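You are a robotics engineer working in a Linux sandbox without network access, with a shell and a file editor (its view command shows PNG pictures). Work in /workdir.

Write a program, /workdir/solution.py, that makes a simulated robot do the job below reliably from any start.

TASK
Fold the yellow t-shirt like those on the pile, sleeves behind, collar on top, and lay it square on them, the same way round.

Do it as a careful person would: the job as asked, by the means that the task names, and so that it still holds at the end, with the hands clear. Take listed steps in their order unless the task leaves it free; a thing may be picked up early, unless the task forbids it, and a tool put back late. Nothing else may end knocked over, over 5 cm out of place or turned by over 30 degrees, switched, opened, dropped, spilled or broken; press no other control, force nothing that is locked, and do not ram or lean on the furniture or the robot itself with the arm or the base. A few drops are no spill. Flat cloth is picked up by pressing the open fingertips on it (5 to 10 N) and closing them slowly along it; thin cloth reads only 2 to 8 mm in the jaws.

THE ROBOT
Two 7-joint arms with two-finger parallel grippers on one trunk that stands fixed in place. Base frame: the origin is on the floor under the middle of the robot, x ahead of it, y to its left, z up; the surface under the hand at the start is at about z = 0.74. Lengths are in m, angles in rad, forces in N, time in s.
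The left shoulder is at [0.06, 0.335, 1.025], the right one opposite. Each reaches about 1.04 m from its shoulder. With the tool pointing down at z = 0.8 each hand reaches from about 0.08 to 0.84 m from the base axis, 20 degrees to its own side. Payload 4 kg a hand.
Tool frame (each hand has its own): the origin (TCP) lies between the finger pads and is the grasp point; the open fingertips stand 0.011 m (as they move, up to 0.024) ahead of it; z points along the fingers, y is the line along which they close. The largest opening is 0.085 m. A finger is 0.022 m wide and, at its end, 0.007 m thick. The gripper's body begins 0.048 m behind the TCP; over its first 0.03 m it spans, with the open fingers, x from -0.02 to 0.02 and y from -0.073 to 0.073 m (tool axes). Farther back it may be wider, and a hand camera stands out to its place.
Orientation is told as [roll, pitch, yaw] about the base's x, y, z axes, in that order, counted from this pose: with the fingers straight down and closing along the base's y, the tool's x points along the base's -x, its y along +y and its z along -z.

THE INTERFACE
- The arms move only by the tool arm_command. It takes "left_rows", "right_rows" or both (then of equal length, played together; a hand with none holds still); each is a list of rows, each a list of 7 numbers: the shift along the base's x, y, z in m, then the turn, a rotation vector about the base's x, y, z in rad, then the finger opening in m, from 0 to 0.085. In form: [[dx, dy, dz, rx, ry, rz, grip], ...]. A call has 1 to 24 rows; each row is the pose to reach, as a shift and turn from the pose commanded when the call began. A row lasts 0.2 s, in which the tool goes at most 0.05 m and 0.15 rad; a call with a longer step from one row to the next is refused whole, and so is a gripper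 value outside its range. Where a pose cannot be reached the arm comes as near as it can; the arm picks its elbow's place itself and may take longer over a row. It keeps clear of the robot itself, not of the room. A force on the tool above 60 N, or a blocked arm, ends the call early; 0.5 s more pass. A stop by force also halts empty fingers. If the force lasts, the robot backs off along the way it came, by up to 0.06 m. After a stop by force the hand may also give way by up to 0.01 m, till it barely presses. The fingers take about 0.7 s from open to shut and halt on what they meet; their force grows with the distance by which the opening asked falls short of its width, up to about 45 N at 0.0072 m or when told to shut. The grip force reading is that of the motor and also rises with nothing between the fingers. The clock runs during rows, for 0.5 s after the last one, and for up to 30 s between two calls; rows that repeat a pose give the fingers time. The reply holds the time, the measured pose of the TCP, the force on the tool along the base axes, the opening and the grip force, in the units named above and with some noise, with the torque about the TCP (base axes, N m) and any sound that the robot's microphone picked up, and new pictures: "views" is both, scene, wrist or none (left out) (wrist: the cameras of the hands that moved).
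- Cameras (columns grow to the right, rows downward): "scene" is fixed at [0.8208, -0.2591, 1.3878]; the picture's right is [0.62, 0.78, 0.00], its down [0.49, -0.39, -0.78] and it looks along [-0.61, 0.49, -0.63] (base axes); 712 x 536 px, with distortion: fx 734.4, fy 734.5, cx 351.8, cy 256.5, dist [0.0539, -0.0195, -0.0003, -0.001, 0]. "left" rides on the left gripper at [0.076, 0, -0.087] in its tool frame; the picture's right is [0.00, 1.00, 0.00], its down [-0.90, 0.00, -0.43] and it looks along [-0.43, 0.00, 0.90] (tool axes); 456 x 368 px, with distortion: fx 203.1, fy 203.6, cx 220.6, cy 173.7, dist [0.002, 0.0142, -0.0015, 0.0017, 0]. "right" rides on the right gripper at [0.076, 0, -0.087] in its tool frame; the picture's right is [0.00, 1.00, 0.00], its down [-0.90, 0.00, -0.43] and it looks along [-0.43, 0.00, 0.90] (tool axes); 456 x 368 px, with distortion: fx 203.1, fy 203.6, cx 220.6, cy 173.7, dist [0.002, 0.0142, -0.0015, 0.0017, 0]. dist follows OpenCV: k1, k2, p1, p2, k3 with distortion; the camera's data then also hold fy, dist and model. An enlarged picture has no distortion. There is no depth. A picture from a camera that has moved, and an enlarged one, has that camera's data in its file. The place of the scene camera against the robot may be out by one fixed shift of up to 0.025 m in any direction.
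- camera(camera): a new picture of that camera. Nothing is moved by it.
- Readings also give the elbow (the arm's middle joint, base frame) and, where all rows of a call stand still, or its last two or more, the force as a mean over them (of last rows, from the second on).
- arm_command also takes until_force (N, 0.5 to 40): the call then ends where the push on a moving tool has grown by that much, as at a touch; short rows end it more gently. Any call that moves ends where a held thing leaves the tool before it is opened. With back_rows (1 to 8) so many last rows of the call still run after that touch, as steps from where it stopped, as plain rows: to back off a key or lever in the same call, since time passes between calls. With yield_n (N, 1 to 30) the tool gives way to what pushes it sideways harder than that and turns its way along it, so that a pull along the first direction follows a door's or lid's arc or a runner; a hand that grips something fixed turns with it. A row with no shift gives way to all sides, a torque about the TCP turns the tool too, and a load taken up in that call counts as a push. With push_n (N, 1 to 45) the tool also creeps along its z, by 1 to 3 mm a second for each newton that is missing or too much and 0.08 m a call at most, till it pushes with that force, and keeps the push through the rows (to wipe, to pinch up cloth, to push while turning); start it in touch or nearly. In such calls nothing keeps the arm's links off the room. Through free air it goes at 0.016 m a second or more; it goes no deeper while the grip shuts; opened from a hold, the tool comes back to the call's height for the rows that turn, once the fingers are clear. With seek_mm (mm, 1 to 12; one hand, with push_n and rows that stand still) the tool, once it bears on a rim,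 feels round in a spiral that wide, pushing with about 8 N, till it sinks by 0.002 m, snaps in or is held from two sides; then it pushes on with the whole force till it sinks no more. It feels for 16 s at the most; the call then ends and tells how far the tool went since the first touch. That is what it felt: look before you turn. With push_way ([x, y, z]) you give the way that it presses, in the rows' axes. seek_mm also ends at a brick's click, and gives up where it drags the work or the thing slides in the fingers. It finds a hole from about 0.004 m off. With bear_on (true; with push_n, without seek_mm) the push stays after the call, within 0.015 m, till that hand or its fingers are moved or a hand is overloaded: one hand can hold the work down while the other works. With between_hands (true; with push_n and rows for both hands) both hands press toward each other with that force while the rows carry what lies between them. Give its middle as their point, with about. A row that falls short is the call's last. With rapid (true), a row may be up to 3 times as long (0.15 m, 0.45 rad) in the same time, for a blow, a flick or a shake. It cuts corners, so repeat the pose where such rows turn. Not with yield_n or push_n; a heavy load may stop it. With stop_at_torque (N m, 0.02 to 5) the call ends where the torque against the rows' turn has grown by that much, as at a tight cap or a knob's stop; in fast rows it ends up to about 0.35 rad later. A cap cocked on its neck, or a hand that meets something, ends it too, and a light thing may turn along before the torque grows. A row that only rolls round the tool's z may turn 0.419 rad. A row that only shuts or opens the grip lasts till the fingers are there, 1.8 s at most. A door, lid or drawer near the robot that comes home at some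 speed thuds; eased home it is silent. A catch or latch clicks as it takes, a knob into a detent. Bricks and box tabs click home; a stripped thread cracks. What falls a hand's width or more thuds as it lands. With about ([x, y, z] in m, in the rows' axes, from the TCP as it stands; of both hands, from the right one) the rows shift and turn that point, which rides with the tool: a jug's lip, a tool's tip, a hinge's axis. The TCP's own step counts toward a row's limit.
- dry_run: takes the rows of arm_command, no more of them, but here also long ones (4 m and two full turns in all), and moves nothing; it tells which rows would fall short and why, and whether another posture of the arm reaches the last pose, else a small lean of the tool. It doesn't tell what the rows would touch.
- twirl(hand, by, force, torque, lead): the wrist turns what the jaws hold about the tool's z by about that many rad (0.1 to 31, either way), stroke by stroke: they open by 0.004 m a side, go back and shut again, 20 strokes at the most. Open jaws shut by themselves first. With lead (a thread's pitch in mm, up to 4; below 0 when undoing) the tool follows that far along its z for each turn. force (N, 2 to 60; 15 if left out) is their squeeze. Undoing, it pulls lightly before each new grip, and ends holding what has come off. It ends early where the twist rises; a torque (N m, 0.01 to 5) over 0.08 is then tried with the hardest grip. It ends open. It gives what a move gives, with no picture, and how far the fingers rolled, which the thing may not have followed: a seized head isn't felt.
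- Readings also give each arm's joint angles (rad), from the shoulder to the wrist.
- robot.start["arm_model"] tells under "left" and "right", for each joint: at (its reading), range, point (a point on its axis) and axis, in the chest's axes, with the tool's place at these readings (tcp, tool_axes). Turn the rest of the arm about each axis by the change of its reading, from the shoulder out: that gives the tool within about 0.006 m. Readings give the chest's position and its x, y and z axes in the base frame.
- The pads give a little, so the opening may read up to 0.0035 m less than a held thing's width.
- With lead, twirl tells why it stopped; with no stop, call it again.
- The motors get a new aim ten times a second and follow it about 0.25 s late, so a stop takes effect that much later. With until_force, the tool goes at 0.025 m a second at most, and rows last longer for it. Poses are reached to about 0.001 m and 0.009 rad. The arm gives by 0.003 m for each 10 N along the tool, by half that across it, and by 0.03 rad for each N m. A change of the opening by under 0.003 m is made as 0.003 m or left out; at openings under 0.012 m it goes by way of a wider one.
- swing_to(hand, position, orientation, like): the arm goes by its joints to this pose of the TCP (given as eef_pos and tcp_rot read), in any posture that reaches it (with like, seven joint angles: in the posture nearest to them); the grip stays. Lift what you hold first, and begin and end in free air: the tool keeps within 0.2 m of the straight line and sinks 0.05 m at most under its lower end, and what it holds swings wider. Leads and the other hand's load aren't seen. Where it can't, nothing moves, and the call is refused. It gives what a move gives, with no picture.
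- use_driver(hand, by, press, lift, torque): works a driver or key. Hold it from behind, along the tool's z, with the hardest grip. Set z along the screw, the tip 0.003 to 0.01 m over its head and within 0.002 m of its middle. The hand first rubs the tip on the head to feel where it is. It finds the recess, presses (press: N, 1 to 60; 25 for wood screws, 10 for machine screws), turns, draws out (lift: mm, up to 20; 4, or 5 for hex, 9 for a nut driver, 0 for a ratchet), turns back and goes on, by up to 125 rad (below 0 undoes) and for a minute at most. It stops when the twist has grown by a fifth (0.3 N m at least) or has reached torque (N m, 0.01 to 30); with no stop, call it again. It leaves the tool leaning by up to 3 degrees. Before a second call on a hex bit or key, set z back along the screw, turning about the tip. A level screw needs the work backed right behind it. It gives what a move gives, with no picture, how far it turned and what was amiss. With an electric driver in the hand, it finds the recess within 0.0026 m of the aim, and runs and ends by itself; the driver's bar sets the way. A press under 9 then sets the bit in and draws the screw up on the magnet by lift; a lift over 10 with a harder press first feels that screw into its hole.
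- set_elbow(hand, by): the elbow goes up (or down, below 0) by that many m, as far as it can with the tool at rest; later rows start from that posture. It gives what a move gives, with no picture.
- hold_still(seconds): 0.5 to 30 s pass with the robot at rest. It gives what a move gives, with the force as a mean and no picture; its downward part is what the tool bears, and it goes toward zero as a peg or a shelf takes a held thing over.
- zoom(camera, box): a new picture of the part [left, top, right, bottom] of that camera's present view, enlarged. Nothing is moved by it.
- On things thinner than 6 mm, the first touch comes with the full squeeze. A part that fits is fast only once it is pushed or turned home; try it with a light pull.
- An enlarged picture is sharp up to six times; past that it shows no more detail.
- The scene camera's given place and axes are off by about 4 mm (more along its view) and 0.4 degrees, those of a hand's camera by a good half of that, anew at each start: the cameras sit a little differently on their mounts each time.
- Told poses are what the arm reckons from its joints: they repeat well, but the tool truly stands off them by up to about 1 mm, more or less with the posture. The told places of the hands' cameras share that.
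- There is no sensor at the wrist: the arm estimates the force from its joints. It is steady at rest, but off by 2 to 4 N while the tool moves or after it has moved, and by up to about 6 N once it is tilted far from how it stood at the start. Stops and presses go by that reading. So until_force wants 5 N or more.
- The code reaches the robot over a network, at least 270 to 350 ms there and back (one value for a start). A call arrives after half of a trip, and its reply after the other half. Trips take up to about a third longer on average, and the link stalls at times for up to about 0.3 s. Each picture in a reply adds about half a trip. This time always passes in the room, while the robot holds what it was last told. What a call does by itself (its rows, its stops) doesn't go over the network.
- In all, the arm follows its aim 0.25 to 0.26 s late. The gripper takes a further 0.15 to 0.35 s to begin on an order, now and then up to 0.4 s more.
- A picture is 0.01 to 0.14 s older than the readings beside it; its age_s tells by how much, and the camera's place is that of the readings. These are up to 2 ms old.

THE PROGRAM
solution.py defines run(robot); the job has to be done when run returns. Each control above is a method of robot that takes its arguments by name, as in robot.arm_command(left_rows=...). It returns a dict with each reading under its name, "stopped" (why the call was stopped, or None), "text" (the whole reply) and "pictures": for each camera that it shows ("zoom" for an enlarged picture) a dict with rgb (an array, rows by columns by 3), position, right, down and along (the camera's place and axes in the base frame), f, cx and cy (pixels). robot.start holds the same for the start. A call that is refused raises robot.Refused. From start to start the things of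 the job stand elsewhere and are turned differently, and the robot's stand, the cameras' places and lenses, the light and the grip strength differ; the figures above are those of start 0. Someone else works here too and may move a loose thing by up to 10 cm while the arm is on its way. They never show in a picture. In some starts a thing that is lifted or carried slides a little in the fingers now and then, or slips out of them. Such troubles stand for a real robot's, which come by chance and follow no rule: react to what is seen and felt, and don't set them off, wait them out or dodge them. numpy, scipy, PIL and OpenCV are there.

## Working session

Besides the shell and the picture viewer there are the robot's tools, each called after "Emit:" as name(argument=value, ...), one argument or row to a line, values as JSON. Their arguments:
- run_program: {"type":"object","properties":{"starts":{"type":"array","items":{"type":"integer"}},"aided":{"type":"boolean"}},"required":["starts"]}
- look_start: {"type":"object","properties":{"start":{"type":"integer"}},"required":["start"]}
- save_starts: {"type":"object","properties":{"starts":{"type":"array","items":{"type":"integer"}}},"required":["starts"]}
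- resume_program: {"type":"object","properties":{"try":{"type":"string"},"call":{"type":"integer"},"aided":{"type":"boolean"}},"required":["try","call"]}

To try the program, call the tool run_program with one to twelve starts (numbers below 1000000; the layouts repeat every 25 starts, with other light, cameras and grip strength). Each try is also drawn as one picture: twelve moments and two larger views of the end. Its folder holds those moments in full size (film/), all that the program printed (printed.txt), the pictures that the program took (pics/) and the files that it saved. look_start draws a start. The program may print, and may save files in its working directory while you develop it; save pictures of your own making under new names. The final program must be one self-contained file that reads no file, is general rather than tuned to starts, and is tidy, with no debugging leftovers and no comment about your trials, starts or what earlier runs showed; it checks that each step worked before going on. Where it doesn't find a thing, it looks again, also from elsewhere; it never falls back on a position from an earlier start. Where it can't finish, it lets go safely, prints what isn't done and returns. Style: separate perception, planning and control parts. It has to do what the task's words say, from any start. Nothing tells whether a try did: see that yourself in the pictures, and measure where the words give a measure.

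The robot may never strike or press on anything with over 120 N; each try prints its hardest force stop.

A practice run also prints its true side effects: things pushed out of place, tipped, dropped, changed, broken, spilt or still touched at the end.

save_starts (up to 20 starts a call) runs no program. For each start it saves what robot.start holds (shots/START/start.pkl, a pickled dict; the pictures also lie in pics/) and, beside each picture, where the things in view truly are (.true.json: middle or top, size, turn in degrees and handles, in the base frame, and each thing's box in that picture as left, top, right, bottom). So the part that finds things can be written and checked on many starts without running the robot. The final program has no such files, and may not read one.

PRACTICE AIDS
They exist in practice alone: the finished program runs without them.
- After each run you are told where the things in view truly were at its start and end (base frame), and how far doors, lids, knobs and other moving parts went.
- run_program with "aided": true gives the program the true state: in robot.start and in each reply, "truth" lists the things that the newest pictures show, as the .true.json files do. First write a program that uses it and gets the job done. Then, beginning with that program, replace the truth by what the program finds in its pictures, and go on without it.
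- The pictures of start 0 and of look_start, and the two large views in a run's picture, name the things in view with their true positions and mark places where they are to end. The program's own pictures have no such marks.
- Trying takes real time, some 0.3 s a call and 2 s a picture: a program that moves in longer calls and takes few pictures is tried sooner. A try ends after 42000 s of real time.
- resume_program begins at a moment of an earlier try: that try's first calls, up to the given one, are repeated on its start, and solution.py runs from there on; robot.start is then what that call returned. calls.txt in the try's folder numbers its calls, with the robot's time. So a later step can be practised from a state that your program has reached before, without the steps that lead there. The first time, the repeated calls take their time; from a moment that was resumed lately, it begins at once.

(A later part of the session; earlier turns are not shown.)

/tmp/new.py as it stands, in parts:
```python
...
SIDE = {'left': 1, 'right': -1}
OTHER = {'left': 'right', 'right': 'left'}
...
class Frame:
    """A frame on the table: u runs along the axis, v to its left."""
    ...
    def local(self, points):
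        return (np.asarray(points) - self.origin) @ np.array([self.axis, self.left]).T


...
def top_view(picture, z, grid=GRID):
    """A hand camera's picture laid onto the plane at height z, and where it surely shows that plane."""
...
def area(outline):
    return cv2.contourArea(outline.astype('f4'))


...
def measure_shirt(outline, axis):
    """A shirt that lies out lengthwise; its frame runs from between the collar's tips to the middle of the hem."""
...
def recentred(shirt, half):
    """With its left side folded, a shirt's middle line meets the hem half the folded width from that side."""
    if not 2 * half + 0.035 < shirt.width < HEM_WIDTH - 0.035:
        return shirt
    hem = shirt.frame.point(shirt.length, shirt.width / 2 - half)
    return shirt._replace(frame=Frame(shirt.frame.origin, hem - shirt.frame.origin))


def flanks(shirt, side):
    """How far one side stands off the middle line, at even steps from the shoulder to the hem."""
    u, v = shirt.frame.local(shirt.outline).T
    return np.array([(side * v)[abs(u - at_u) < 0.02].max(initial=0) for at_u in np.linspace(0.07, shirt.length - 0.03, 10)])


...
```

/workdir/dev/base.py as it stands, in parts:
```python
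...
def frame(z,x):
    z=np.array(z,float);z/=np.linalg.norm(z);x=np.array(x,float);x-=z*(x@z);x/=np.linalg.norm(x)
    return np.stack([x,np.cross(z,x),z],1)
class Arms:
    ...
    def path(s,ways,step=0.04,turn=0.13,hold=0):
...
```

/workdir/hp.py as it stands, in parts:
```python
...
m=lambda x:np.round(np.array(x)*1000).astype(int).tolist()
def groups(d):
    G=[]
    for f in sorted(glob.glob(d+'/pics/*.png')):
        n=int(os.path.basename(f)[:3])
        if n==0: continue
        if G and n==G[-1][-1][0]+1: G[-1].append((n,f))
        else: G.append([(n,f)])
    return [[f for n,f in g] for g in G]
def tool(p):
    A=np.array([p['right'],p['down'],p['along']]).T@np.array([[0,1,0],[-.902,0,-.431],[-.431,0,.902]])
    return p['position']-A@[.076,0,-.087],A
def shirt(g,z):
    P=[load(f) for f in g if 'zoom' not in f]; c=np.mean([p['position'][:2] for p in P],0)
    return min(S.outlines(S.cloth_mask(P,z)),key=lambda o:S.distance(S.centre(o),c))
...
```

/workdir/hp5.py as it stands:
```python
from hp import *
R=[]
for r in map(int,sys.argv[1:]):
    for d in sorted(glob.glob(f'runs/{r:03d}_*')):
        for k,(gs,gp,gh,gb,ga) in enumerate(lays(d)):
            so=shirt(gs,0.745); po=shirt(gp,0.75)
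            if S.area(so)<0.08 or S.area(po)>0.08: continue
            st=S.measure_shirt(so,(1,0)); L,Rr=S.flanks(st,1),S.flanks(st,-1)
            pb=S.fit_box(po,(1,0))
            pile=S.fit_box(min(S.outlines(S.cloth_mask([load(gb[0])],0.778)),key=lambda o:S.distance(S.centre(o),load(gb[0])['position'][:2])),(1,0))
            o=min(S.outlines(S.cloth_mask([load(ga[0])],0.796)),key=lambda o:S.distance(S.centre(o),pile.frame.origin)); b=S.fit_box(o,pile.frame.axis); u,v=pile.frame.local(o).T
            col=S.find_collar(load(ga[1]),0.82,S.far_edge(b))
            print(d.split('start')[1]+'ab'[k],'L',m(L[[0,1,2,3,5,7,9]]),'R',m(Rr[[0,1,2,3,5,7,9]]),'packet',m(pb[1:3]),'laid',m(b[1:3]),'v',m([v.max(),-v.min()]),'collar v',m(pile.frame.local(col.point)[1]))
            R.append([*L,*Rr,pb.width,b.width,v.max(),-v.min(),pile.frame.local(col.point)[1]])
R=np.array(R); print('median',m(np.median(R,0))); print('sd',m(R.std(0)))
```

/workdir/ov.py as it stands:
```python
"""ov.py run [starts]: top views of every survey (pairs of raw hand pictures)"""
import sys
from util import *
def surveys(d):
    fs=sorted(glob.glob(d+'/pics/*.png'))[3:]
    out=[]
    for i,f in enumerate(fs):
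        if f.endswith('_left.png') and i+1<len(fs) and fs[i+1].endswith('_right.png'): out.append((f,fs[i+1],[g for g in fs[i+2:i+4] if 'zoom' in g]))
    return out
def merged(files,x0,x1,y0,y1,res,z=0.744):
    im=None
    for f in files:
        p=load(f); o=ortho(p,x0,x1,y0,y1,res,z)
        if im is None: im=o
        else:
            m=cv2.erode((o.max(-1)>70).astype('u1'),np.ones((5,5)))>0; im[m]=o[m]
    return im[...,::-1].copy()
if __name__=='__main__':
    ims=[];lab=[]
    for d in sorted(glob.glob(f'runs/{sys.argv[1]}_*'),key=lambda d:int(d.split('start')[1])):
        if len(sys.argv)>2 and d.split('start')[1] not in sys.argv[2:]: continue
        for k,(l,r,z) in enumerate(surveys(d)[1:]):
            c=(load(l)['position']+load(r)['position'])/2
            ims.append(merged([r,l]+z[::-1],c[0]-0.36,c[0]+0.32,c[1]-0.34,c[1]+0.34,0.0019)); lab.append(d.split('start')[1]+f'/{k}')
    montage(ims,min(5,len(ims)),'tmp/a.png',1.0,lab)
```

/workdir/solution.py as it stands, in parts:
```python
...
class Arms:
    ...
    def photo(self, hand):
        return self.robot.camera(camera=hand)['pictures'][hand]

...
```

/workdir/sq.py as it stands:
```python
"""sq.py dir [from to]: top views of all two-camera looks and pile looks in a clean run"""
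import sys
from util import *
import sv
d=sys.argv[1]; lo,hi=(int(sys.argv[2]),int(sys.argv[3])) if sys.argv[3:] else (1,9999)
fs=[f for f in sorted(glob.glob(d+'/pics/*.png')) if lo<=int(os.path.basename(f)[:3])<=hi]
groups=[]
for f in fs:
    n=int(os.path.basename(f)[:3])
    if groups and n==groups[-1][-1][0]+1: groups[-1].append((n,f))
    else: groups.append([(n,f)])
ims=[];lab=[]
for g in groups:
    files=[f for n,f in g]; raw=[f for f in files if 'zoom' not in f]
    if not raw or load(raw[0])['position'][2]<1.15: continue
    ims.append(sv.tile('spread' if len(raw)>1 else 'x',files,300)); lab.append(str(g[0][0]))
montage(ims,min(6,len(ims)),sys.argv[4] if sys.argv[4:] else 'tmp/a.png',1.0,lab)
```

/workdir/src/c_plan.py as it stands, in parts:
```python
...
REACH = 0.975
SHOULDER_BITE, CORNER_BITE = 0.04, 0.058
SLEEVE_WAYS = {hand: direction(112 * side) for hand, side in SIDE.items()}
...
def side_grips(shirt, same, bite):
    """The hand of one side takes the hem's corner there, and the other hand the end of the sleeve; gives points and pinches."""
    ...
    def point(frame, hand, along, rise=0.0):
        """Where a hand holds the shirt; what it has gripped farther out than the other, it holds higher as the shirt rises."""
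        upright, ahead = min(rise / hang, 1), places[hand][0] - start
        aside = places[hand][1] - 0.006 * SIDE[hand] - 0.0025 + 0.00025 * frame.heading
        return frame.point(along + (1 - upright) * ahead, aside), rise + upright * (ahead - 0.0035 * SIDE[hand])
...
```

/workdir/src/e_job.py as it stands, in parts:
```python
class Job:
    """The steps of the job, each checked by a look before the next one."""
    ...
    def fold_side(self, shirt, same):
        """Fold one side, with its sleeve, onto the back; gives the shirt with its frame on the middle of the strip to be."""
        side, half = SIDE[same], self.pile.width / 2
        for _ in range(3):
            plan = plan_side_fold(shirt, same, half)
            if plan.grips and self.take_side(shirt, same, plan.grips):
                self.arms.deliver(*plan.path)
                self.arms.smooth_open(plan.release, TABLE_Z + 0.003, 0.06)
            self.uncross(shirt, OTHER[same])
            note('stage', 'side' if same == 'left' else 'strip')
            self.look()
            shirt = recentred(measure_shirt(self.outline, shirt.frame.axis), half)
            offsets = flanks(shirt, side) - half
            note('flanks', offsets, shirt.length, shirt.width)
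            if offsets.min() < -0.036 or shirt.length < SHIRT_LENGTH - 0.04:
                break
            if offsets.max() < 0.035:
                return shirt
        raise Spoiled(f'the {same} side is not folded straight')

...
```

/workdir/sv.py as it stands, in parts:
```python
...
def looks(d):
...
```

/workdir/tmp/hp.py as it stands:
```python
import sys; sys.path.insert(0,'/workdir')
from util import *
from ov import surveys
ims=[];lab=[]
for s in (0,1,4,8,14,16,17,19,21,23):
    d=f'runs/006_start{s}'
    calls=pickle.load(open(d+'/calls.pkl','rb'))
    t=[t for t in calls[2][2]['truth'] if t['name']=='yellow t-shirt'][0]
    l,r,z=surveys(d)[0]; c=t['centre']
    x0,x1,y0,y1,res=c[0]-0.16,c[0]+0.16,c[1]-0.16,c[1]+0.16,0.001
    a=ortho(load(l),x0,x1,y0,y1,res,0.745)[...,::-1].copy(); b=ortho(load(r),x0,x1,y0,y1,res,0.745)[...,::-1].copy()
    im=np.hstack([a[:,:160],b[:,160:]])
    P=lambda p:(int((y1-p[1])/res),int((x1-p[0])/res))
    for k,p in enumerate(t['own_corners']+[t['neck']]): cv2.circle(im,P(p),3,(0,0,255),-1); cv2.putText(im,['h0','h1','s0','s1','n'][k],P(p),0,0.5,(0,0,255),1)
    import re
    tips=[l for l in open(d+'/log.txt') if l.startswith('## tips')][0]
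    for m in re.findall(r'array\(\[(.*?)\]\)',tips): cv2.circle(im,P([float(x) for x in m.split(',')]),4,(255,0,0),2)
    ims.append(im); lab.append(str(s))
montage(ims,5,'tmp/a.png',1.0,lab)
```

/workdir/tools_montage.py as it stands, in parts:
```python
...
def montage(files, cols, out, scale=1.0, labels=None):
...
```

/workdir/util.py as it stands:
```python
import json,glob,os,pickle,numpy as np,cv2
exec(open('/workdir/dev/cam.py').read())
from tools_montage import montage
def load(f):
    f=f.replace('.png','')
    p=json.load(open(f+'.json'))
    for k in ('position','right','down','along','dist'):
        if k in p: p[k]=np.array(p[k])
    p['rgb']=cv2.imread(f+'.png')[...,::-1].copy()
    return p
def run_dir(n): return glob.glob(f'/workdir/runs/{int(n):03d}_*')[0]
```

```bash
cd /workdir; cat > hp8.py <<'E'
from hp import *
R=[];ims=[];lab=[]
for r in map(int,sys.argv[1:]):
    for d in sorted(glob.glob(f'runs/{r:03d}_*')):
        G=groups(d); looks=[]
        for g in G:
            raw=[f for f in g if 'zoom' not in f]
            if len(raw)==2 and all(tool(load(f))[0][2]>1.15 for f in raw):
                try: o=shirt(g,0.745)
                except ValueError: continue
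                looks.append((g,o,S.area(o)))
        for i in range(len(looks)-2):
            a=[l[2] for l in looks[i:i+3]]
            if a[0]>0.15 and 0.115<a[1]<0.15 and 0.08<a[2]<0.115:
                s0=S.measure_shirt(looks[i][1],(1,0)); s1=S.recentred(S.measure_shirt(looks[i+1][1],s0.frame.axis),0.101); s2=S.measure_shirt(looks[i+2][1],s1.frame.axis)
                row=[]
                for s,same,after in ((s0,'left',s1),(s1,'right',s2)):
                    side=S.SIDE[same]; gr=S.side_grips(s,same,0.022); xy=gr[S.OTHER[same]][0]; u,v=s.frame.local(xy)
                    fl=S.flanks(s._replace(outline=after.outline),side); own=S.flanks(after,side); pre=S.flanks(s,side)
                    row+=[u,side*v,pre[0],pre[1],pre[2],pre[3],fl[0],fl[2],fl[9],own[0],side*s.frame.local(after.frame.origin)[1]]
                R.append([r]+row); print(r,d.split('start')[1],m(row[:11]),m(row[11:]))
                F=S.Frame(s1.frame.point(0.14,-0.06),s1.frame.axis); g=-(np.moveaxis(np.indices((200,220)),0,-1)-[100,110])*0.002
                two=[S.top_view(load([f for f in looks[i+k][0] if 'right' in f][0]),0.747,F.origin+g@np.array([F.axis,F.left]))[0][...,::-1].astype('u1') for k in (1,2)]
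                ims.append(np.vstack(two).copy()); lab.append(f'{d.split("start")[1]} {m(row[17])}')
R=np.array(R); np.save('tmp/R.npy',R)
for name,o in (('L',1),('R',12)):
    X=R[:,o:o+11]; print(name,'mean',m(X.mean(0)),'sd',m(X.std(0)))
    print(' corr with fl0',np.round([np.corrcoef(X[:,k],X[:,6])[0,1] for k in range(11)],2))
k=np.argsort(R[:,18]); k=np.r_[k[:7],k[-7:]]
montage([ims[i] for i in k],7,'tmp/a.png',1.0,[lab[i] for i in k])
E
python hp8.py 28 29 30 31
```

```text
28 1003 [140, 212, 209, 218, 222, 212, 121, 112, 107, 112, 9] [126, 207, 209, 217, 214, 201, 114, 110, 119, 111, 1]
28 1006 [141, 215, 195, 223, 225, 203, 101, 101, 127, 99, 0] [88, 200, 208, 210, 200, 193, 100, 102, 112, 96, 3]
28 1008 [147, 209, 207, 217, 219, 212, 121, 111, 90, 119, 4] [119, 187, 196, 197, 196, 190, 92, 89, 103, 91, 1]
28 1009 [130, 209, 210, 219, 217, 208, 97, 96, 113, 89, 8] [132, 196, 191, 206, 206, 191, 93, 97, 116, 85, 6]
28 1010 [117, 232, 190, 242, 229, 222, 113, 109, 111, 106, 7] [98, 194, 203, 204, 198, 193, 117, 123, 118, 110, 5]
28 1011 [142, 207, 203, 215, 217, 210, 125, 117, 116, 123, 0] [158, 203, 208, 208, 213, 200, 109, 108, 126, 99, 9]
28 1014 [162, 209, 193, 208, 219, 215, 121, 116, 117, 118, 1] [126, 201, 208, 210, 211, 207, 102, 97, 112, 105, -5]
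28 1015 [141, 220, 213, 228, 230, 221, 85, 90, 121, 76, 7] [113, 199, 209, 209, 207, 198, 97, 104, 122, 89, 6]
28 1020 [146, 207, 196, 213, 217, 210, 110, 107, 118, 109, -1] [147, 217, 212, 221, 227, 200, 94, 94, 106, 87, 7]
28 1021 [129, 224, 197, 234, 232, 225, 111, 109, 134, 101, 7] [103, 203, 211, 213, 205, 196, 101, 102, 110, 89, 12]
28 1023 [148, 213, 206, 220, 223, 212, 92, 92, 119, 92, -2] [127, 187, 193, 196, 197, 196, 109, 108, 112, 106, 2]
28 1023 [103, 209, 214, 219, 210, 202, 92, 93, 113, 87, 4] [114, 202, 210, 212, 209, 201, 112, 109, 106, 105, 7]
29 1101 [145, 199, 196, 208, 209, 203, 105, 101, 116, 101, 3] [103, 200, 207, 210, 202, 198, 97, 100, 106, 88, 11]
29 1102 [154, 213, 178, 211, 223, 216, 98, 95, 107, 98, -1] [136, 194, 201, 202, 202, 204, 91, 92, 114, 90, 0]
29 1104 [121, 248, 197, 258, 249, 229, 118, 107, 114, 102, 17] [149, 198, 201, 204, 208, 198, 109, 104, 106, 101, 8]
29 1105 [118, 246, 212, 256, 249, 230, 97, 95, 97, 90, 11] [84, 200, 210, 209, 198, 179, 120, 116, 158, 116, -1]
29 1105 [96, 207, 217, 215, 203, 187, 97, 97, 95, 98, 0] [80, 194, 204, 198, 183, 162, 124, 119, 88, 128, -4]
29 1107 [125, 243, 204, 253, 248, 231, 112, 107, 112, 104, 8] [115, 188, 194, 198, 193, 189, 118, 119, 114, 109, 10]
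29 1112 [104, 196, 195, 206, 191, 176, 117, 118, 115, 123, -10] [102, 186, 191, 196, 186, 179, 102, 104, 117, 97, 5]
29 1113 [136, 200, 208, 210, 209, 209, 110, 109, 123, 107, 0] [129, 205, 210, 215, 215, 197, 100, 99, 108, 93, 7]
29 1113 [121, 248, 218, 258, 247, 217, 111, 109, 119, 99, 11] [111, 251, 244, 261, 243, 211, 96, 97, 106, 88, 9]
29 1116 [147, 197, 192, 205, 207, 202, 99, 95, 95, 101, 0] [125, 188, 193, 198, 195, 197, 107, 100, 99, 106, 1]
29 1117 [133, 215, 204, 225, 223, 216, 102, 105, 116, 94, 7] [91, 207, 216, 217, 204, 194, 108, 107, 111, 100, 9]
29 1118 [147, 211, 201, 221, 221, 216, 124, 111, 125, 121, 1] [99, 198, 208, 208, 202, 189, 116, 119, 115, 108, 6]
29 1119 [135, 241, 214, 251, 251, 232, 125, 119, 116, 117, 8] [133, 203, 207, 212, 213, 204, 123, 121, 126, 110, 12]
29 1119 [128, 239, 218, 249, 247, 229, 112, 111, 131, 105, 4] [106, 218, 225, 228, 215, 206, 109, 111, 117, 101, 7]
29 1122 [128, 241, 204, 251, 247, 232, 114, 111, 111, 104, 10] [113, 191, 201, 201, 198, 192, 109, 108, 118, 101, 7]
30 1200 [111, 218, 221, 228, 221, 222, 99, 99, 123, 91, 6] [120, 198, 204, 208, 207, 194, 88, 87, 110, 78, 11]
30 1202 [156, 204, 194, 212, 214, 212, 98, 98, 94, 100, 2] [143, 186, 190, 195, 196, 195, 132, 131, 89, 129, 5]
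30 1202 [140, 219, 204, 227, 229, 207, 107, 106, 113, 106, -2] [117, 185, 195, 193, 194, 185, 125, 118, 102, 123, 1]
30 1203 [150, 210, 209, 218, 220, 217, 119, 116, 123, 106, 12] [131, 206, 211, 215, 216, 206, 103, 105, 113, 95, 8]
30 1205 [116, 230, 200, 240, 230, 217, 123, 112, 111, 116, 7] [91, 228, 238, 238, 217, 195, 110, 105, 100, 107, 3]
30 1207 [164, 210, 199, 214, 220, 219, 113, 110, 117, 98, 15] [104, 199, 204, 209, 204, 198, 116, 117, 114, 106, 11]
30 1207 [166, 183, 178, 185, 190, 193, 118, 132, 120, 114, 2] [110, 208, 217, 218, 214, 180, 137, 124, 123, 135, -1]
30 1207 [129, 209, 215, 219, 218, 207, 103, 104, 119, 94, 8] [111, 212, 217, 222, 217, 202, 95, 97, 116, 84, 9]
30 1209 [148, 227, 212, 229, 237, 224, 111, 109, 120, 104, 6] [146, 202, 202, 210, 212, 204, 123, 117, 124, 112, 10]
30 1211 [131, 216, 205, 226, 226, 213, 117, 113, 111, 111, 5] [125, 192, 198, 202, 200, 195, 105, 104, 110, 104, 1]
30 1216 [133, 205, 201, 215, 215, 201, 112, 109, 119, 107, 4] [121, 221, 212, 231, 219, 204, 106, 105, 113, 97, 8]
30 1218 [123, 235, 220, 245, 241, 225, 114, 107, 117, 113, -1] [105, 208, 212, 218, 203, 194, 90, 88, 116, 83, 6]
30 1224 [114, 235, 206, 245, 233, 218, 100, 97, 113, 96, 3] [102, 222, 228, 232, 214, 191, 102, 104, 110, 92, 10]
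31 1301 [128, 197, 201, 207, 205, 196, 96, 92, 107, 95, 1] [119, 201, 185, 211, 205, 195, 119, 119, 114, 114, 4]
31 1304 [125, 244, 219, 254, 247, 230, 116, 110, 112, 98, 18] [109, 208, 214, 218, 210, 203, 114, 112, 98, 105, 11]
31 1305 [124, 223, 200, 233, 229, 216, 103, 100, 111, 102, 0] [119, 218, 224, 228, 227, 217, 136, 125, 100, 135, 2]
31 1308 [167, 199, 197, 205, 207, 209, 101, 99, 105, 102, -1] [120, 197, 205, 207, 207, 197, 103, 101, 108, 94, 8]
31 1310 [123, 222, 209, 232, 216, 214, 97, 98, 116, 89, 7] [102, 194, 202, 204, 199, 192, 121, 119, 105, 115, 7]
31 1314 [139, 204, 202, 212, 214, 205, 90, 93, 118, 89, -1] [130, 196, 196, 203, 206, 193, 118, 114, 104, 109, 10]
31 1315 [138, 202, 197, 212, 212, 202, 107, 102, 115, 105, 1] [93, 198, 208, 208, 203, 196, 95, 95, 116, 80, 17]
31 1317 [137, 196, 197, 206, 206, 197, 99, 101, 121, 98, -2] [120, 200, 203, 210, 205, 205, 109, 110, 136, 101, 2]
31 1320 [153, 213, 208, 222, 223, 221, 121, 111, 111, 110, 11] [111, 201, 202, 211, 203, 194, 118, 117, 106, 112, 6]
31 1323 [118, 238, 218, 248, 241, 227, 113, 105, 113, 101, 12] [111, 208, 214, 218, 212, 201, 108, 107, 112, 98, 9]
L mean [134, 217, 204, 225, 224, 213, 108, 105, 114, 103, 5] sd [16, 16, 10, 17, 15, 12, 10, 8, 9, 10, 5]
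 corr with fl0 [ 0.14  0.19 -0.04  0.17  0.23  0.24  1.    0.9   0.14  0.88  0.25]
R mean [116, 202, 207, 211, 207, 196, 109, 108, 112, 102, 6] sd [17, 12, 11, 12, 10, 9, 12, 10, 11, 13, 4]
 corr with fl0 [-0.03 -0.14 -0.11 -0.16 -0.13 -0.19  1.    0.95 -0.03  0.96 -0.23]
```

View /workdir/tmp/a.png

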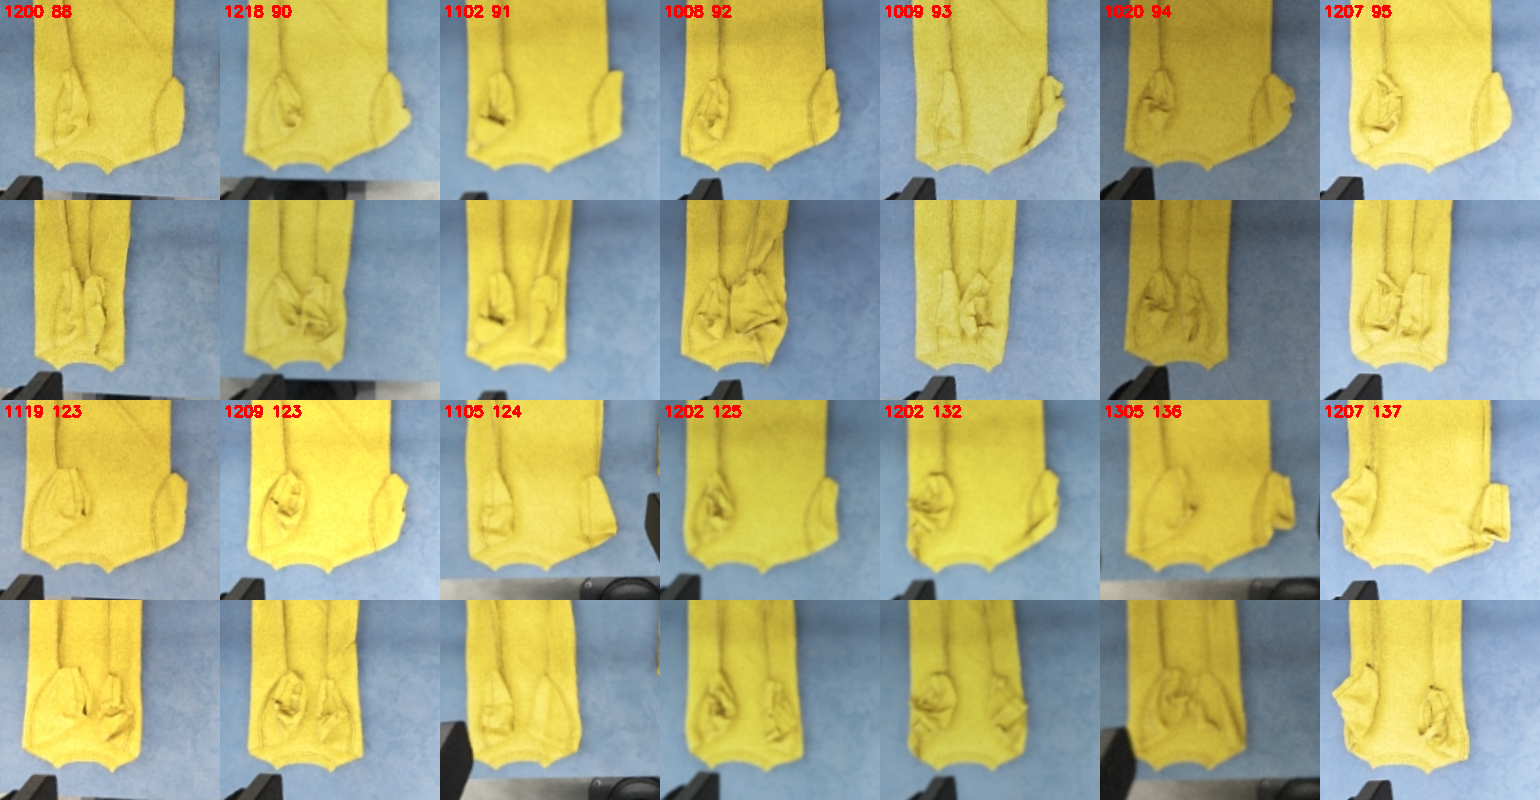

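```bash
cd /workdir; cmp solution.py old/solution_031.py && diff -r src old/src_031 && echo same; cat mk.sh mkfinal.py
```

```text
same
cd /workdir; f=""; for n in "$@"; do f="$f dev/$n.py"; done; cat src/a_base.py src/b_see.py src/c_plan.py src/d_arms.py src/e_job.py $f > solution.py
"""the final program: the sources without their logging lines"""
import re,sys
t=''.join(open(f'/workdir/src/{n}.py').read() for n in ('a_base','b_see','c_plan','d_arms','e_job'))
t=re.sub(r"^ *note\(.*\)\n","",t,flags=re.M).replace('def note(*a): pass\n','')
assert 'note(' not in t
open(sys.argv[1] if len(sys.argv)>1 else '/workdir/solution.py','w').write(t)
```

```bash
cd /workdir; python - <<'E'
import glob,os,time,re
for r in range(3,32):
    ds=sorted(glob.glob(f'runs/{r:03d}_*'))
    if not ds: continue
    t=[os.path.getmtime(d+'/calls.txt') for d in ds if os.path.exists(d+'/calls.txt')]
    sim=[]
    for d in ds:
        try: sim.append(float(open(d+'/calls.txt').read().strip().splitlines()[-1].split()[1]))
        except Exception: pass
    src=glob.glob(f'old/solution_{r:03d}*.py')
    f=lambda x:time.strftime('%d %H:%M',time.gmtime(x))
    print(r,len(ds),'src',f(os.path.getmtime(src[0])) if src else '--------','first',f(min(t)),'last',f(max(t)),'sim',round(min(sim)),round(max(sim)), 'wall/min',round((max(t)-os.path.getmtime(src[0]))/60) if src else '')
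E
ls -l --time-style=full-iso runs/031_*/calls.txt | cut -c24-; ls -l --time-style=full-iso old/solution_031.py solution.py; nproc
```

```text
3 1 src -------- first 01 00:00 last 01 00:00 sim 8 8 wall/min 
4 1 src -------- first 01 00:00 last 01 00:00 sim 29 29 wall/min 
5 12 src -------- first 01 00:00 last 01 00:00 sim 32 48 wall/min 
6 12 src -------- first 01 00:00 last 01 00:00 sim 22 66 wall/min 
7 12 src -------- first 01 00:00 last 01 00:00 sim 16 19 wall/min 
8 12 src -------- first 01 00:00 last 01 00:00 sim 39 46 wall/min 
9 12 src -------- first 01 00:00 last 01 00:00 sim 49 229 wall/min 
10 6 src -------- first 01 00:00 last 01 00:00 sim 67 81 wall/min 
11 12 src -------- first 01 00:00 last 01 00:00 sim 204 315 wall/min 
12 1 src -------- first 01 00:00 last 01 00:00 sim 91 91 wall/min 
13 12 src -------- first 01 00:00 last 01 00:00 sim 14 17 wall/min 
14 7 src -------- first 01 00:00 last 01 00:00 sim 25 34 wall/min 
15 12 src -------- first 01 00:00 last 01 00:00 sim 156 310 wall/min 
16 12 src -------- first 01 00:00 last 01 00:00 sim 39 48 wall/min 
17 12 src -------- first 01 00:00 last 01 00:00 sim 256 419 wall/min 
18 8 src -------- first 01 00:00 last 01 00:00 sim 25 40 wall/min 
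19 12 src -------- first 01 00:00 last 01 00:00 sim 280 405 wall/min 
20 8 src -------- first 01 00:00 last 01 00:00 sim 24 28 wall/min 
21 12 src -------- first 01 00:00 last 01 00:00 sim 254 303 wall/min 
22 8 src -------- first 01 00:00 last 01 00:00 sim 36 54 wall/min 
23 12 src -------- first 01 00:00 last 01 00:00 sim 231 300 wall/min 
24 12 src -------- first 01 00:00 last 01 00:00 sim 281 337 wall/min 
25 12 src -------- first 01 00:00 last 01 00:00 sim 143 336 wall/min 
26 8 src -------- first 01 00:00 last 01 00:00 sim 38 71 wall/min 
27 12 src -------- first 01 00:00 last 01 00:00 sim 180 476 wall/min 
28 12 src -------- first 01 00:00 last 01 00:00 sim 305 631 wall/min 
29 12 src -------- first 01 00:00 last 01 00:00 sim 318 847 wall/min 
30 12 src 29 18:54 first 01 00:00 last 01 00:00 sim 266 1196 wall/min -29976174
31 12 src 30 01:39 first 01 00:00 last 01 00:00 sim 294 374 wall/min -29976580
t 2912 1970-01-01 00:00:00.000000000 +0000 runs/031_start1301/calls.txt
t 2954 1970-01-01 00:00:00.000000000 +0000 runs/031_start1304/calls.txt
t 2607 1970-01-01 00:00:00.000000000 +0000 runs/031_start1305/calls.txt
t 3245 1970-01-01 00:00:00.000000000 +0000 runs/031_start1306/calls.txt
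t 2553 1970-01-01 00:00:00.000000000 +0000 runs/031_start1308/calls.txt
t 2937 1970-01-01 00:00:00.000000000 +0000 runs/031_start1310/calls.txt
t 3194 1970-01-01 00:00:00.000000000 +0000 runs/031_start1312/calls.txt
t 3028 1970-01-01 00:00:00.000000000 +0000 runs/031_start1314/calls.txt
t 2906 1970-01-01 00:00:00.000000000 +0000 runs/031_start1315/calls.txt
t 2785 1970-01-01 00:00:00.000000000 +0000 runs/031_start1317/calls.txt
t 3222 1970-01-01 00:00:00.000000000 +0000 runs/031_start1320/calls.txt
t 2758 1970-01-01 00:00:00.000000000 +0000 runs/031_start1323/calls.txt
-rw-r--r-- 1 agent agent 64904 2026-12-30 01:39:30.534180789 +0000 old/solution_031.py
-rw-r--r-- 1 agent agent 64904 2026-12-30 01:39:30.516770686 +0000 solution.py
2
```

```bash
cd /workdir; ls -lt --time-style=long-iso *.py old/*.py tmp/* 2>/dev/null | cut -c24- | head -30; ls -ld --time-style=long-iso runs/03[01]_* runs/029_* | cut -c24- | sed -n '1p;12p;13p;24p;25p;36p'; stat -c '%n %w %z' runs/031_*/calls.txt runs/030_*/calls.txt | cut -c1-110
```

```text
t 1675332 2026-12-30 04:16 tmp/a.png
t    9328 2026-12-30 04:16 tmp/R.npy
t    2035 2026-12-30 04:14 hp8.py
t     534 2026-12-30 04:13 pe.py
t     952 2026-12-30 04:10 hp7.py
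t    1151 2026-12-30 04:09 hp5.py
t 2241320 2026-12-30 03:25 tmp/b.png
t   64904 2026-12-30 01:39 old/solution_031.py
t   64904 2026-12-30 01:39 solution.py
t   37198 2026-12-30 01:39 tmp/mock12.txt
t  119125 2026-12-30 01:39 tmp/calls.pkl
t   37198 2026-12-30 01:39 tmp/log.txt
t   35054 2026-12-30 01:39 tmp/mock5.txt
t   44487 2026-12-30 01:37 tmp/mock13.txt
t   37856 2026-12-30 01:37 tmp/mock6.txt
t   34910 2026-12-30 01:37 tmp/mock4.txt
t    1247 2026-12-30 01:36 hp6.py
t     979 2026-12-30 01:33 hp4.py
t    1167 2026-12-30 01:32 hp3.py
t     719 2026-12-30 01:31 hp2.py
t    3265 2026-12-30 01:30 hp.py
t 3115180 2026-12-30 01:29 tmp/c.png
t     804 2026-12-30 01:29 sq.py
t    1346 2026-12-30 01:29 cal.py
t    2454 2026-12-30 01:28 ev2.py
t     629 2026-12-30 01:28 ev.py
t   64584 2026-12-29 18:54 old/solution_030.py
t   38169 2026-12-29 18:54 tmp/mock24.txt
t   44492 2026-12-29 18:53 tmp/mock2.txt
t   52811 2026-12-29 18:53 tmp/mock1.txt
t 4096 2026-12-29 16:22 runs/029_start1101
t 4096 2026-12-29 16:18 runs/029_start1122
t 4096 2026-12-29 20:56 runs/030_start1200
t 4096 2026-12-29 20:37 runs/030_start1224
t 4096 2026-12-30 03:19 runs/031_start1301
t 4096 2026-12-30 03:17 runs/031_start1323
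runs/031_start1301/calls.txt 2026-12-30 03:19:32.388893176 +0000 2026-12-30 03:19:32.388893176 +0000
runs/031_start1304/calls.txt 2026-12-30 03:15:43.256887004 +0000 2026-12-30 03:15:43.256887004 +0000
runs/031_start1305/calls.txt 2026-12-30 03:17:16.480889515 +0000 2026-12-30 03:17:16.480889515 +0000
runs/031_start1306/calls.txt 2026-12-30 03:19:32.948893191 +0000 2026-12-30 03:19:32.948893191 +0000
runs/031_start1308/calls.txt 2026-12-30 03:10:47.244879031 +0000 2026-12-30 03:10:47.244879031 +0000
runs/031_start1310/calls.txt 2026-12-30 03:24:40.368901471 +0000 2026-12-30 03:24:40.368901471 +0000
runs/031_start1312/calls.txt 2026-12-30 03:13:13.900882981 +0000 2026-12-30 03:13:13.900882981 +0000
runs/031_start1314/calls.txt 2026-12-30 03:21:10.092895807 +0000 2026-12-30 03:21:10.092895807 +0000
runs/031_start1315/calls.txt 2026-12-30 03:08:34.132875446 +0000 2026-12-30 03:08:34.132875446 +0000
runs/031_start1317/calls.txt 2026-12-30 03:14:07.432884423 +0000 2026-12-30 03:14:07.432884423 +0000
runs/031_start1320/calls.txt 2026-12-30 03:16:37.428888463 +0000 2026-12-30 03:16:37.428888463 +0000
runs/031_start1323/calls.txt 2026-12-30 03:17:49.536890405 +0000 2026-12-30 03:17:49.536890405 +0000
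runs/030_start1200/calls.txt 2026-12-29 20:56:26.708274068 +0000 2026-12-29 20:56:26.708274068 +0000
runs/030_start1202/calls.txt 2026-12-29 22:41:14.480443426 +0000 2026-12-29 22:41:14.480443426 +0000
runs/030_start1203/calls.txt 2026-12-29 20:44:56.492255477 +0000 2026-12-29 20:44:56.492255477 +0000
runs/030_start1205/calls.txt 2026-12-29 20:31:06.160233112 +0000 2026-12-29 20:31:06.160233112 +0000
runs/030_start1207/calls.txt 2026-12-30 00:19:59.600603016 +0000 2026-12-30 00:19:59.600603016 +0000
runs/030_start1209/calls.txt 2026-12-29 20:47:43.016259962 +0000 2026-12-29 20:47:43.016259962 +0000
runs/030_start1211/calls.txt 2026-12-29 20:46:52.176258593 +0000 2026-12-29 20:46:52.176258593 +0000
runs/030_start1213/calls.txt 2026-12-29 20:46:33.756258097 +0000 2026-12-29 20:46:33.756258097 +0000
runs/030_start1216/calls.txt 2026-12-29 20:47:30.340259621 +0000 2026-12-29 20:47:30.340259621 +0000
runs/030_start1218/calls.txt 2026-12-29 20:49:09.024262279 +0000 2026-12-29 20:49:09.024262279 +0000
runs/030_start1221/calls.txt 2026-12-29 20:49:00.800262057 +0000 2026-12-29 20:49:00.800262057 +0000
runs/030_start1224/calls.txt 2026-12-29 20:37:58.084244207 +0000 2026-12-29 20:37:58.084244207 +0000
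```

```bash
cd /workdir; sed -i 's|side, half = SIDE\[same\], self.pile.width / 2$|side, half = SIDE[same], self.pile.width / 2 - SLACK|' src/e_job.py
sed -i 's|^SHOULDER_BITE, CORNER_BITE = 0.04, 0.058$|&\nSLACK = 0.005  # each side of a folded shirt spreads by this much as it is laid down|' src/c_plan.py
python mkfinal.py old/solution_032.py; diff old/solution_031.py old/solution_032.py
cat > dev/guard.py <<'E'


import time
_run = run


class _Guard:
    def __init__(self, robot):
        self._robot, self._end = robot, time.monotonic() + 5340

    def __getattr__(self, name):
        if name not in ('Refused', 'start') and time.monotonic() > self._end:
            raise TimeoutError('practice time guard')
        return getattr(self._robot, name)


def run(robot):
    _run(_Guard(robot))
E
cat old/solution_032.py dev/guard.py > solution.py; python -c "
import solution as S
class R:
    Refused=KeyError; start={'clock':0}
    def camera(self,camera): return {'pictures':{camera:1}}
print(S.SLACK, S.Job(S._Guard(R())).arms.photo('left'), S._Guard(R()).Refused)"
```

```text
333a334
> SLACK = 0.005  # each side of a folded shirt spreads by this much as it is laid down
1152c1153
<         side, half = SIDE[same], self.pile.width / 2
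---
>         side, half = SIDE[same], self.pile.width / 2 - SLACK
0.005 1 <class 'KeyError'>
```

```bash
cd /workdir; sed -i 's/+ 5340/+ 5580/' dev/guard.py; cat old/solution_032.py dev/guard.py > /tmp/s.py && mv /tmp/s.py solution.py
```

```text
(no output)
```

Emit:
run_program(
  starts=[1404,1405,1408,1412,1415,1417,1420],
)

```text
start 1404: the program ran to its end; ended at 333 s after 138 calls; force stops 0; side effects: none; picture: runs/032_start1404/film.png
truly, at the start (base frame, m): yellow t-shirt middle [0.604, 0.136, 0.775], its own corners (two of the hem, then the upper outer ends) [[0.526, 0.153, 0.742], [0.604, 0.16, 0.742], [0.606, 0.035, 0.741], [0.555, 0.216, 0.743]], the middle of its top edge [0.688, 0.071, 0.742], 18% lying open
truly, at the end (base frame, m): yellow t-shirt middle [0.661, -0.43, 0.794], its own corners (two of the hem, then the upper outer ends) [[0.77, -0.445, 0.788], [0.749, -0.498, 0.786], [0.592, -0.508, 0.795], [0.669, -0.398, 0.798]], the middle of its top edge [0.777, -0.466, 0.783], 27% lying open

start 1405: the program ran to its end; ended at 285 s after 125 calls; force stops 0; side effects: none; picture: runs/032_start1405/film.png
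truly, at the start (base frame, m): yellow t-shirt middle [0.567, 0.45, 0.775], its own corners (two of the hem, then the upper outer ends) [[0.488, 0.458, 0.742], [0.566, 0.474, 0.742], [0.581, 0.349, 0.741], [0.51, 0.524, 0.743]], the middle of its top edge [0.659, 0.395, 0.742], 18% lying open
truly, at the end (base frame, m): yellow t-shirt middle [0.665, -0.141, 0.794], its own corners (two of the hem, then the upper outer ends) [[0.782, -0.105, 0.785], [0.763, -0.192, 0.792], [0.64, -0.2, 0.79], [0.642, -0.044, 0.79]], the middle of its top edge [0.792, -0.151, 0.784], 28% lying open

start 1408: the program ran to its end; ended at 319 s after 123 calls; force stops 0; side effects: none; picture: runs/032_start1408/film.png
truly, at the start (base frame, m): yellow t-shirt middle [0.43, 0.047, 0.775], its own corners (two of the hem, then the upper outer ends) [[0.356, 0.019, 0.742], [0.418, 0.067, 0.742], [0.486, -0.037, 0.741], [0.346, 0.088, 0.743]], the middle of its top edge [0.536, 0.037, 0.742], 18% lying open
truly, at the end (base frame, m): yellow t-shirt middle [0.385, -0.53, 0.794], its own corners (two of the hem, then the upper outer ends) [[0.496, -0.494, 0.786], [0.49, -0.564, 0.794], [0.371, -0.631, 0.789], [0.367, -0.539, 0.794]], the middle of its top edge [0.505, -0.519, 0.78], 27% lying open; folded yellow t-shirt middle [0.386, -0.539, 0.771], turned -82.0 degrees; folded yellow t-shirt middle [0.398, -0.528, 0.75], turned -85.0 degrees

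start 1412: the program crashed; ended at 381 s after 148 calls; force stops 0; side effects: tee pile was pushed out of place; work tee is still touched; picture: runs/032_start1412/film.png
truly, at the start (base frame, m): yellow t-shirt middle [0.608, -0.041, 0.775], its own corners (two of the hem, then the upper outer ends) [[0.529, -0.025, 0.742], [0.608, -0.017, 0.742], [0.611, -0.142, 0.741], [0.558, 0.039, 0.743]], the middle of its top edge [0.693, -0.105, 0.742], 18% lying open
truly, at the end (base frame, m): yellow t-shirt middle [0.616, 0.001, 0.752], its own corners (two of the hem, then the upper outer ends) [[0.792, 0.079, 0.747], [0.802, -0.023, 0.741], [0.576, -0.088, 0.741], [0.592, 0.122, 0.741]], the middle of its top edge [0.48, -0.009, 0.76], 47% lying open; folded yellow t-shirt middle [0.615, -0.403, 0.771], turned -92.0 degrees; folded yellow t-shirt middle [0.623, -0.413, 0.75], turned -93.0 degrees
Attempt 1 failed: it does not lie square on the pile.
Traceback (most recent call last):
  File "solution.py", line 1345, in run
    _run(_Guard(robot))
    ~~~~^^^^^^^^^^^^^^^
  File "solution.py", line 1323, in run
    job.run()
    ~~~~~~~^^
  File "solution.py", line 1306, in run
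    return self.attempt(k == 0)
           ~~~~~~~~~~~~^^^^^^^^
  File "solution.py", line 1292, in attempt
    shirt = self.spread_out(not first and self.start_over())
                                          ~~~~~~~~~~~~~~~^^
  File "solution.py", line 1285, in start_over
    self.open_heap([self.site.near + 0.2, self.site.y], None if unfolded else 0)
    ~~~~~~~~~~~~~~^^^^^^^^^^^^^^^^^^^^^^^^^^^^^^^^^^^^^^^^^^^^^^^^^^^^^^^^^^^^^^
  File "solution.py", line 1100, in open_heap
    if self.open_out(SLEEVE_WAYS if slant is None else end_ways(self.outline, slant)):
       ~~~~~~~~~~~~~^^^^^^^^^^^^^^^^^^^^^^^^^^^^^^^^^^^^^^^^^^^^^^^^^^^^^^^^^^^^^^^^^
  File "solution.py", line 1063, in open_out
    arms.carry({hand: shifted(grip, [0, 0, 0.06], 0.0) for hand, grip in grips.items()},
    ~~~~~~~~~~^^^^^^^^^^^^^^^^^^^^^^^^^^^^^^^^^^^^^^^^^^^^^^^^^^^^^^^^^^^^^^^^^^^^^^^^^^
  File "solution.py", line 803, in carry
    if not self.move(*ways, **options):
           ~~~~~~~~~^^^^^^^^^^^^^^^^^^
  File "solution.py", line 790, in move
    self.state = self.robot.arm_command(**rows, **options)
                 ^^^^^^^^^^^^^^^^^^^^^^
  File "solution.py", line 1340, in __getattr__
    raise TimeoutError('practice time guard')
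TimeoutError: practice time guard

start 1415: the program ran to its end; ended at 343 s after 141 calls; force stops 0; side effects: none; picture: runs/032_start1415/film.png
truly, at the start (base frame, m): yellow t-shirt middle [0.412, -0.17, 0.775], its own corners (two of the hem, then the upper outer ends) [[0.334, -0.155, 0.742], [0.412, -0.146, 0.742], [0.417, -0.271, 0.741], [0.361, -0.091, 0.743]], the middle of its top edge [0.499, -0.232, 0.742], 18% lying open; folded yellow t-shirt middle [0.517, -0.629, 0.771], turned -72.0 degrees; folded yellow t-shirt middle [0.527, -0.616, 0.75], turned -75.0 degrees
truly, at the end (base frame, m): yellow t-shirt middle [0.512, -0.635, 0.794], its own corners (two of the hem, then the upper outer ends) [[0.604, -0.565, 0.786], [0.625, -0.666, 0.787], [0.477, -0.695, 0.79], [0.525, -0.575, 0.792]], the middle of its top edge [0.638, -0.62, 0.767], 27% lying open; folded yellow t-shirt middle [0.504, -0.622, 0.771], turned -75.0 degrees; folded yellow t-shirt middle [0.515, -0.616, 0.75], turned -77.0 degrees

start 1417: the program ran to its end; ended at 316 s after 132 calls; force stops 0; side effects: none; picture: runs/032_start1417/film.png
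truly, at the start (base frame, m): yellow t-shirt middle [0.479, 0.072, 0.775], its own corners (two of the hem, then the upper outer ends) [[0.406, 0.104, 0.742], [0.484, 0.095, 0.742], [0.46, -0.028, 0.741], [0.447, 0.16, 0.743]], the middle of its top edge [0.548, -0.009, 0.742], 18% lying open
truly, at the end (base frame, m): yellow t-shirt middle [0.559, -0.515, 0.794], its own corners (two of the hem, then the upper outer ends) [[0.654, -0.425, 0.786], [0.666, -0.5, 0.792], [0.576, -0.613, 0.785], [0.548, -0.545, 0.794]], the middle of its top edge [0.668, -0.456, 0.783], 27% lying open; folded yellow t-shirt middle [0.572, -0.511, 0.771], turned -61.0 degrees

start 1420: the program ran to its end; ended at 327 s after 139 calls; force stops 0; side effects: none; picture: runs/032_start1420/film.png
truly, at the start (base frame, m): yellow t-shirt middle [0.483, -0.147, 0.775], its own corners (two of the hem, then the upper outer ends) [[0.403, -0.152, 0.742], [0.477, -0.123, 0.742], [0.513, -0.243, 0.741], [0.414, -0.083, 0.743]], the middle of its top edge [0.582, -0.185, 0.742], 18% lying open; folded yellow t-shirt middle [0.556, -0.579, 0.771], turned -97.0 degrees
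truly, at the end (base frame, m): yellow t-shirt middle [0.537, -0.569, 0.794], its own corners (two of the hem, then the upper outer ends) [[0.653, -0.554, 0.79], [0.634, -0.641, 0.788], [0.518, -0.646, 0.791], [0.534, -0.509, 0.791]], the middle of its top edge [0.656, -0.576, 0.788], 28% lying open
```

```bash
cd /workdir; cp old/solution_032.py solution.py; rm -rf old/src_032; cp -r src old/src_032; grep -c _Guard solution.py; timeout 200 python ev2.py 32
```

```text
0
1404 pile [224, 202] | laid: far,near,left,right over true pile [8, -1, 3, -6] off [-2, 4] turn 1 | end: size [235, 207] ext [254, 211] fill 0.87 out 17 collar 2.2 [62, 7]
1405 pile [225, 203] | laid: far,near,left,right over true pile [7, -2, 2, 7] off [1, -4] turn 2 | end: size [237, 213] ext [248, 221] fill 0.9 out 8 collar 2.5 [59, 3]
1408 pile [224, 204] | laid: far,near,left,right over true pile [16, -8, 14, -7] off [8, 9] turn -3 | end: size [235, 213] ext [247, 219] fill 0.9 out 9 collar 2.6 [55, 10]
Traceback (most recent call last):
  File "/workdir/ev2.py", line 28, in <module>
    o=outline(after[0][1],0.796); b=S.fit_box(o,F.axis); u,v=F.local(o).T
              ~~~~~^^^
IndexError: list index out of range
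```

View /workdir/tmp/a.png

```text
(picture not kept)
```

```bash
cd /workdir; python ev2.py 32 1404 1405 1408 1415 1417 1420; cp tmp/a.png tmp/e32.png; python hp5.py 32; ls runs/032_start1412/pics/*.png | xargs -n1 basename | tr '\n' ' '; python sq.py runs/032_start1412 10 999 tmp/b.png; stat -c '%n %w' runs/032_*/calls.txt | cut -c1-60
```

```text
1404 pile [224, 202] | laid: far,near,left,right over true pile [8, -1, 3, -6] off [-2, 4] turn 1 | end: size [235, 207] ext [254, 211] fill 0.87 out 17 collar 2.2 [62, 7]
1405 pile [225, 203] | laid: far,near,left,right over true pile [7, -2, 2, 7] off [1, -4] turn 2 | end: size [237, 213] ext [248, 221] fill 0.9 out 8 collar 2.5 [59, 3]
1408 pile [224, 204] | laid: far,near,left,right over true pile [16, -8, 14, -7] off [8, 9] turn -3 | end: size [235, 213] ext [247, 219] fill 0.9 out 9 collar 2.6 [55, 10]
1415 pile [224, 202] | laid: far,near,left,right over true pile [18, -10, -5, 12] off [8, -9] turn -2 | end: size [234, 211] ext [251, 220] fill 0.86 out 14 collar 2.5 [69, -11]
1417 pile [225, 204] | laid: far,near,left,right over true pile [4, -3, -2, 0] off [1, -1] turn -1 | end: size [234, 208] ext [243, 213] fill 0.9 out 8 collar 2.2 [53, 7]
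1420 pile [225, 203] | laid: far,near,left,right over true pile [5, -4, 2, 22] off [4, -5] turn 5 | end: size [232, 219] ext [246, 226] fill 0.88 out 12 collar 2.6 [59, 13]
1405a L [100, 99, 98, 98, 99, 97, 96] R [101, 101, 102, 101, 101, 99, 95] packet [228, 202] laid [236, 212] v [109, 115] collar v 1
1408a L [84, 84, 86, 88, 91, 93, 95] R [106, 108, 104, 102, 101, 99, 93] packet [228, 195] laid [235, 213] v [122, 101] collar v 16
1412a L [100, 96, 93, 93, 94, 95, 92] R [96, 95, 94, 92, 90, 92, 93] packet [228, 190] laid [245, 222] v [144, 100] collar v 15
1415a L [83, 86, 89, 92, 96, 98, 99] R [109, 110, 108, 106, 105, 101, 99] packet [234, 200] laid [236, 212] v [103, 119] collar v -23
1417a L [90, 91, 93, 93, 94, 94, 92] R [103, 109, 104, 102, 98, 93, 91] packet [232, 198] laid [233, 209] v [105, 108] collar v 5
1420a L [101, 99, 99, 99, 102, 107, 107] R [107, 109, 107, 105, 106, 107, 107] packet [226, 212] laid [232, 219] v [110, 130] collar v 13
median [95, 94, 93, 93, 93, 95, 96, 96, 96, 96, 104, 108, 104, 102, 102, 101, 101, 99, 96, 94, 199, 213, 110, 111, 9]
sd [7, 6, 4, 4, 4, 4, 4, 5, 5, 5, 4, 6, 5, 5, 5, 5, 5, 5, 5, 5, 7, 5, 14, 11, 14]
000_left.png 000_right.png 000_scene.png 005_left.png 006_right.png 008_right.png 010_zoom.png 017_left.png 018_right.png 021_left.png 022_right.png 036_left.png 037_right.png 039_left.png 041_right.png 055_left.png 056_right.png 057_zoom.png 058_zoom.png 064_left.png 065_right.png 076_left.png 077_right.png 083_right.png 084_left.png 096_left.png 097_right.png 109_left.png 110_right.png 113_left.png 114_right.png 124_left.png 125_right.png 126_zoom.png 127_zoom.png 129_right.png 130_zoom.png 136_right.png 137_zoom.png 143_right.png 144_zoom.png 147_left.png 148_right.png 157_right.png 158_zoom.png 161_left.png 162_right.png 177_left.png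 178_right.png 180_left.png 181_right.png runs/032_start1404/calls.txt 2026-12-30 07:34:29.237305189 +
runs/032_start1405/calls.txt 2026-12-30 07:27:48.877294405 +
runs/032_start1408/calls.txt 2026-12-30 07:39:49.669313819 +
runs/032_start1412/calls.txt 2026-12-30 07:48:53.557328469 +
runs/032_start1415/calls.txt 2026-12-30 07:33:42.477303929 +
runs/032_start1417/calls.txt 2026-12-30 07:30:55.617299435 +
runs/032_start1420/calls.txt 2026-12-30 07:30:37.109298936 +
```

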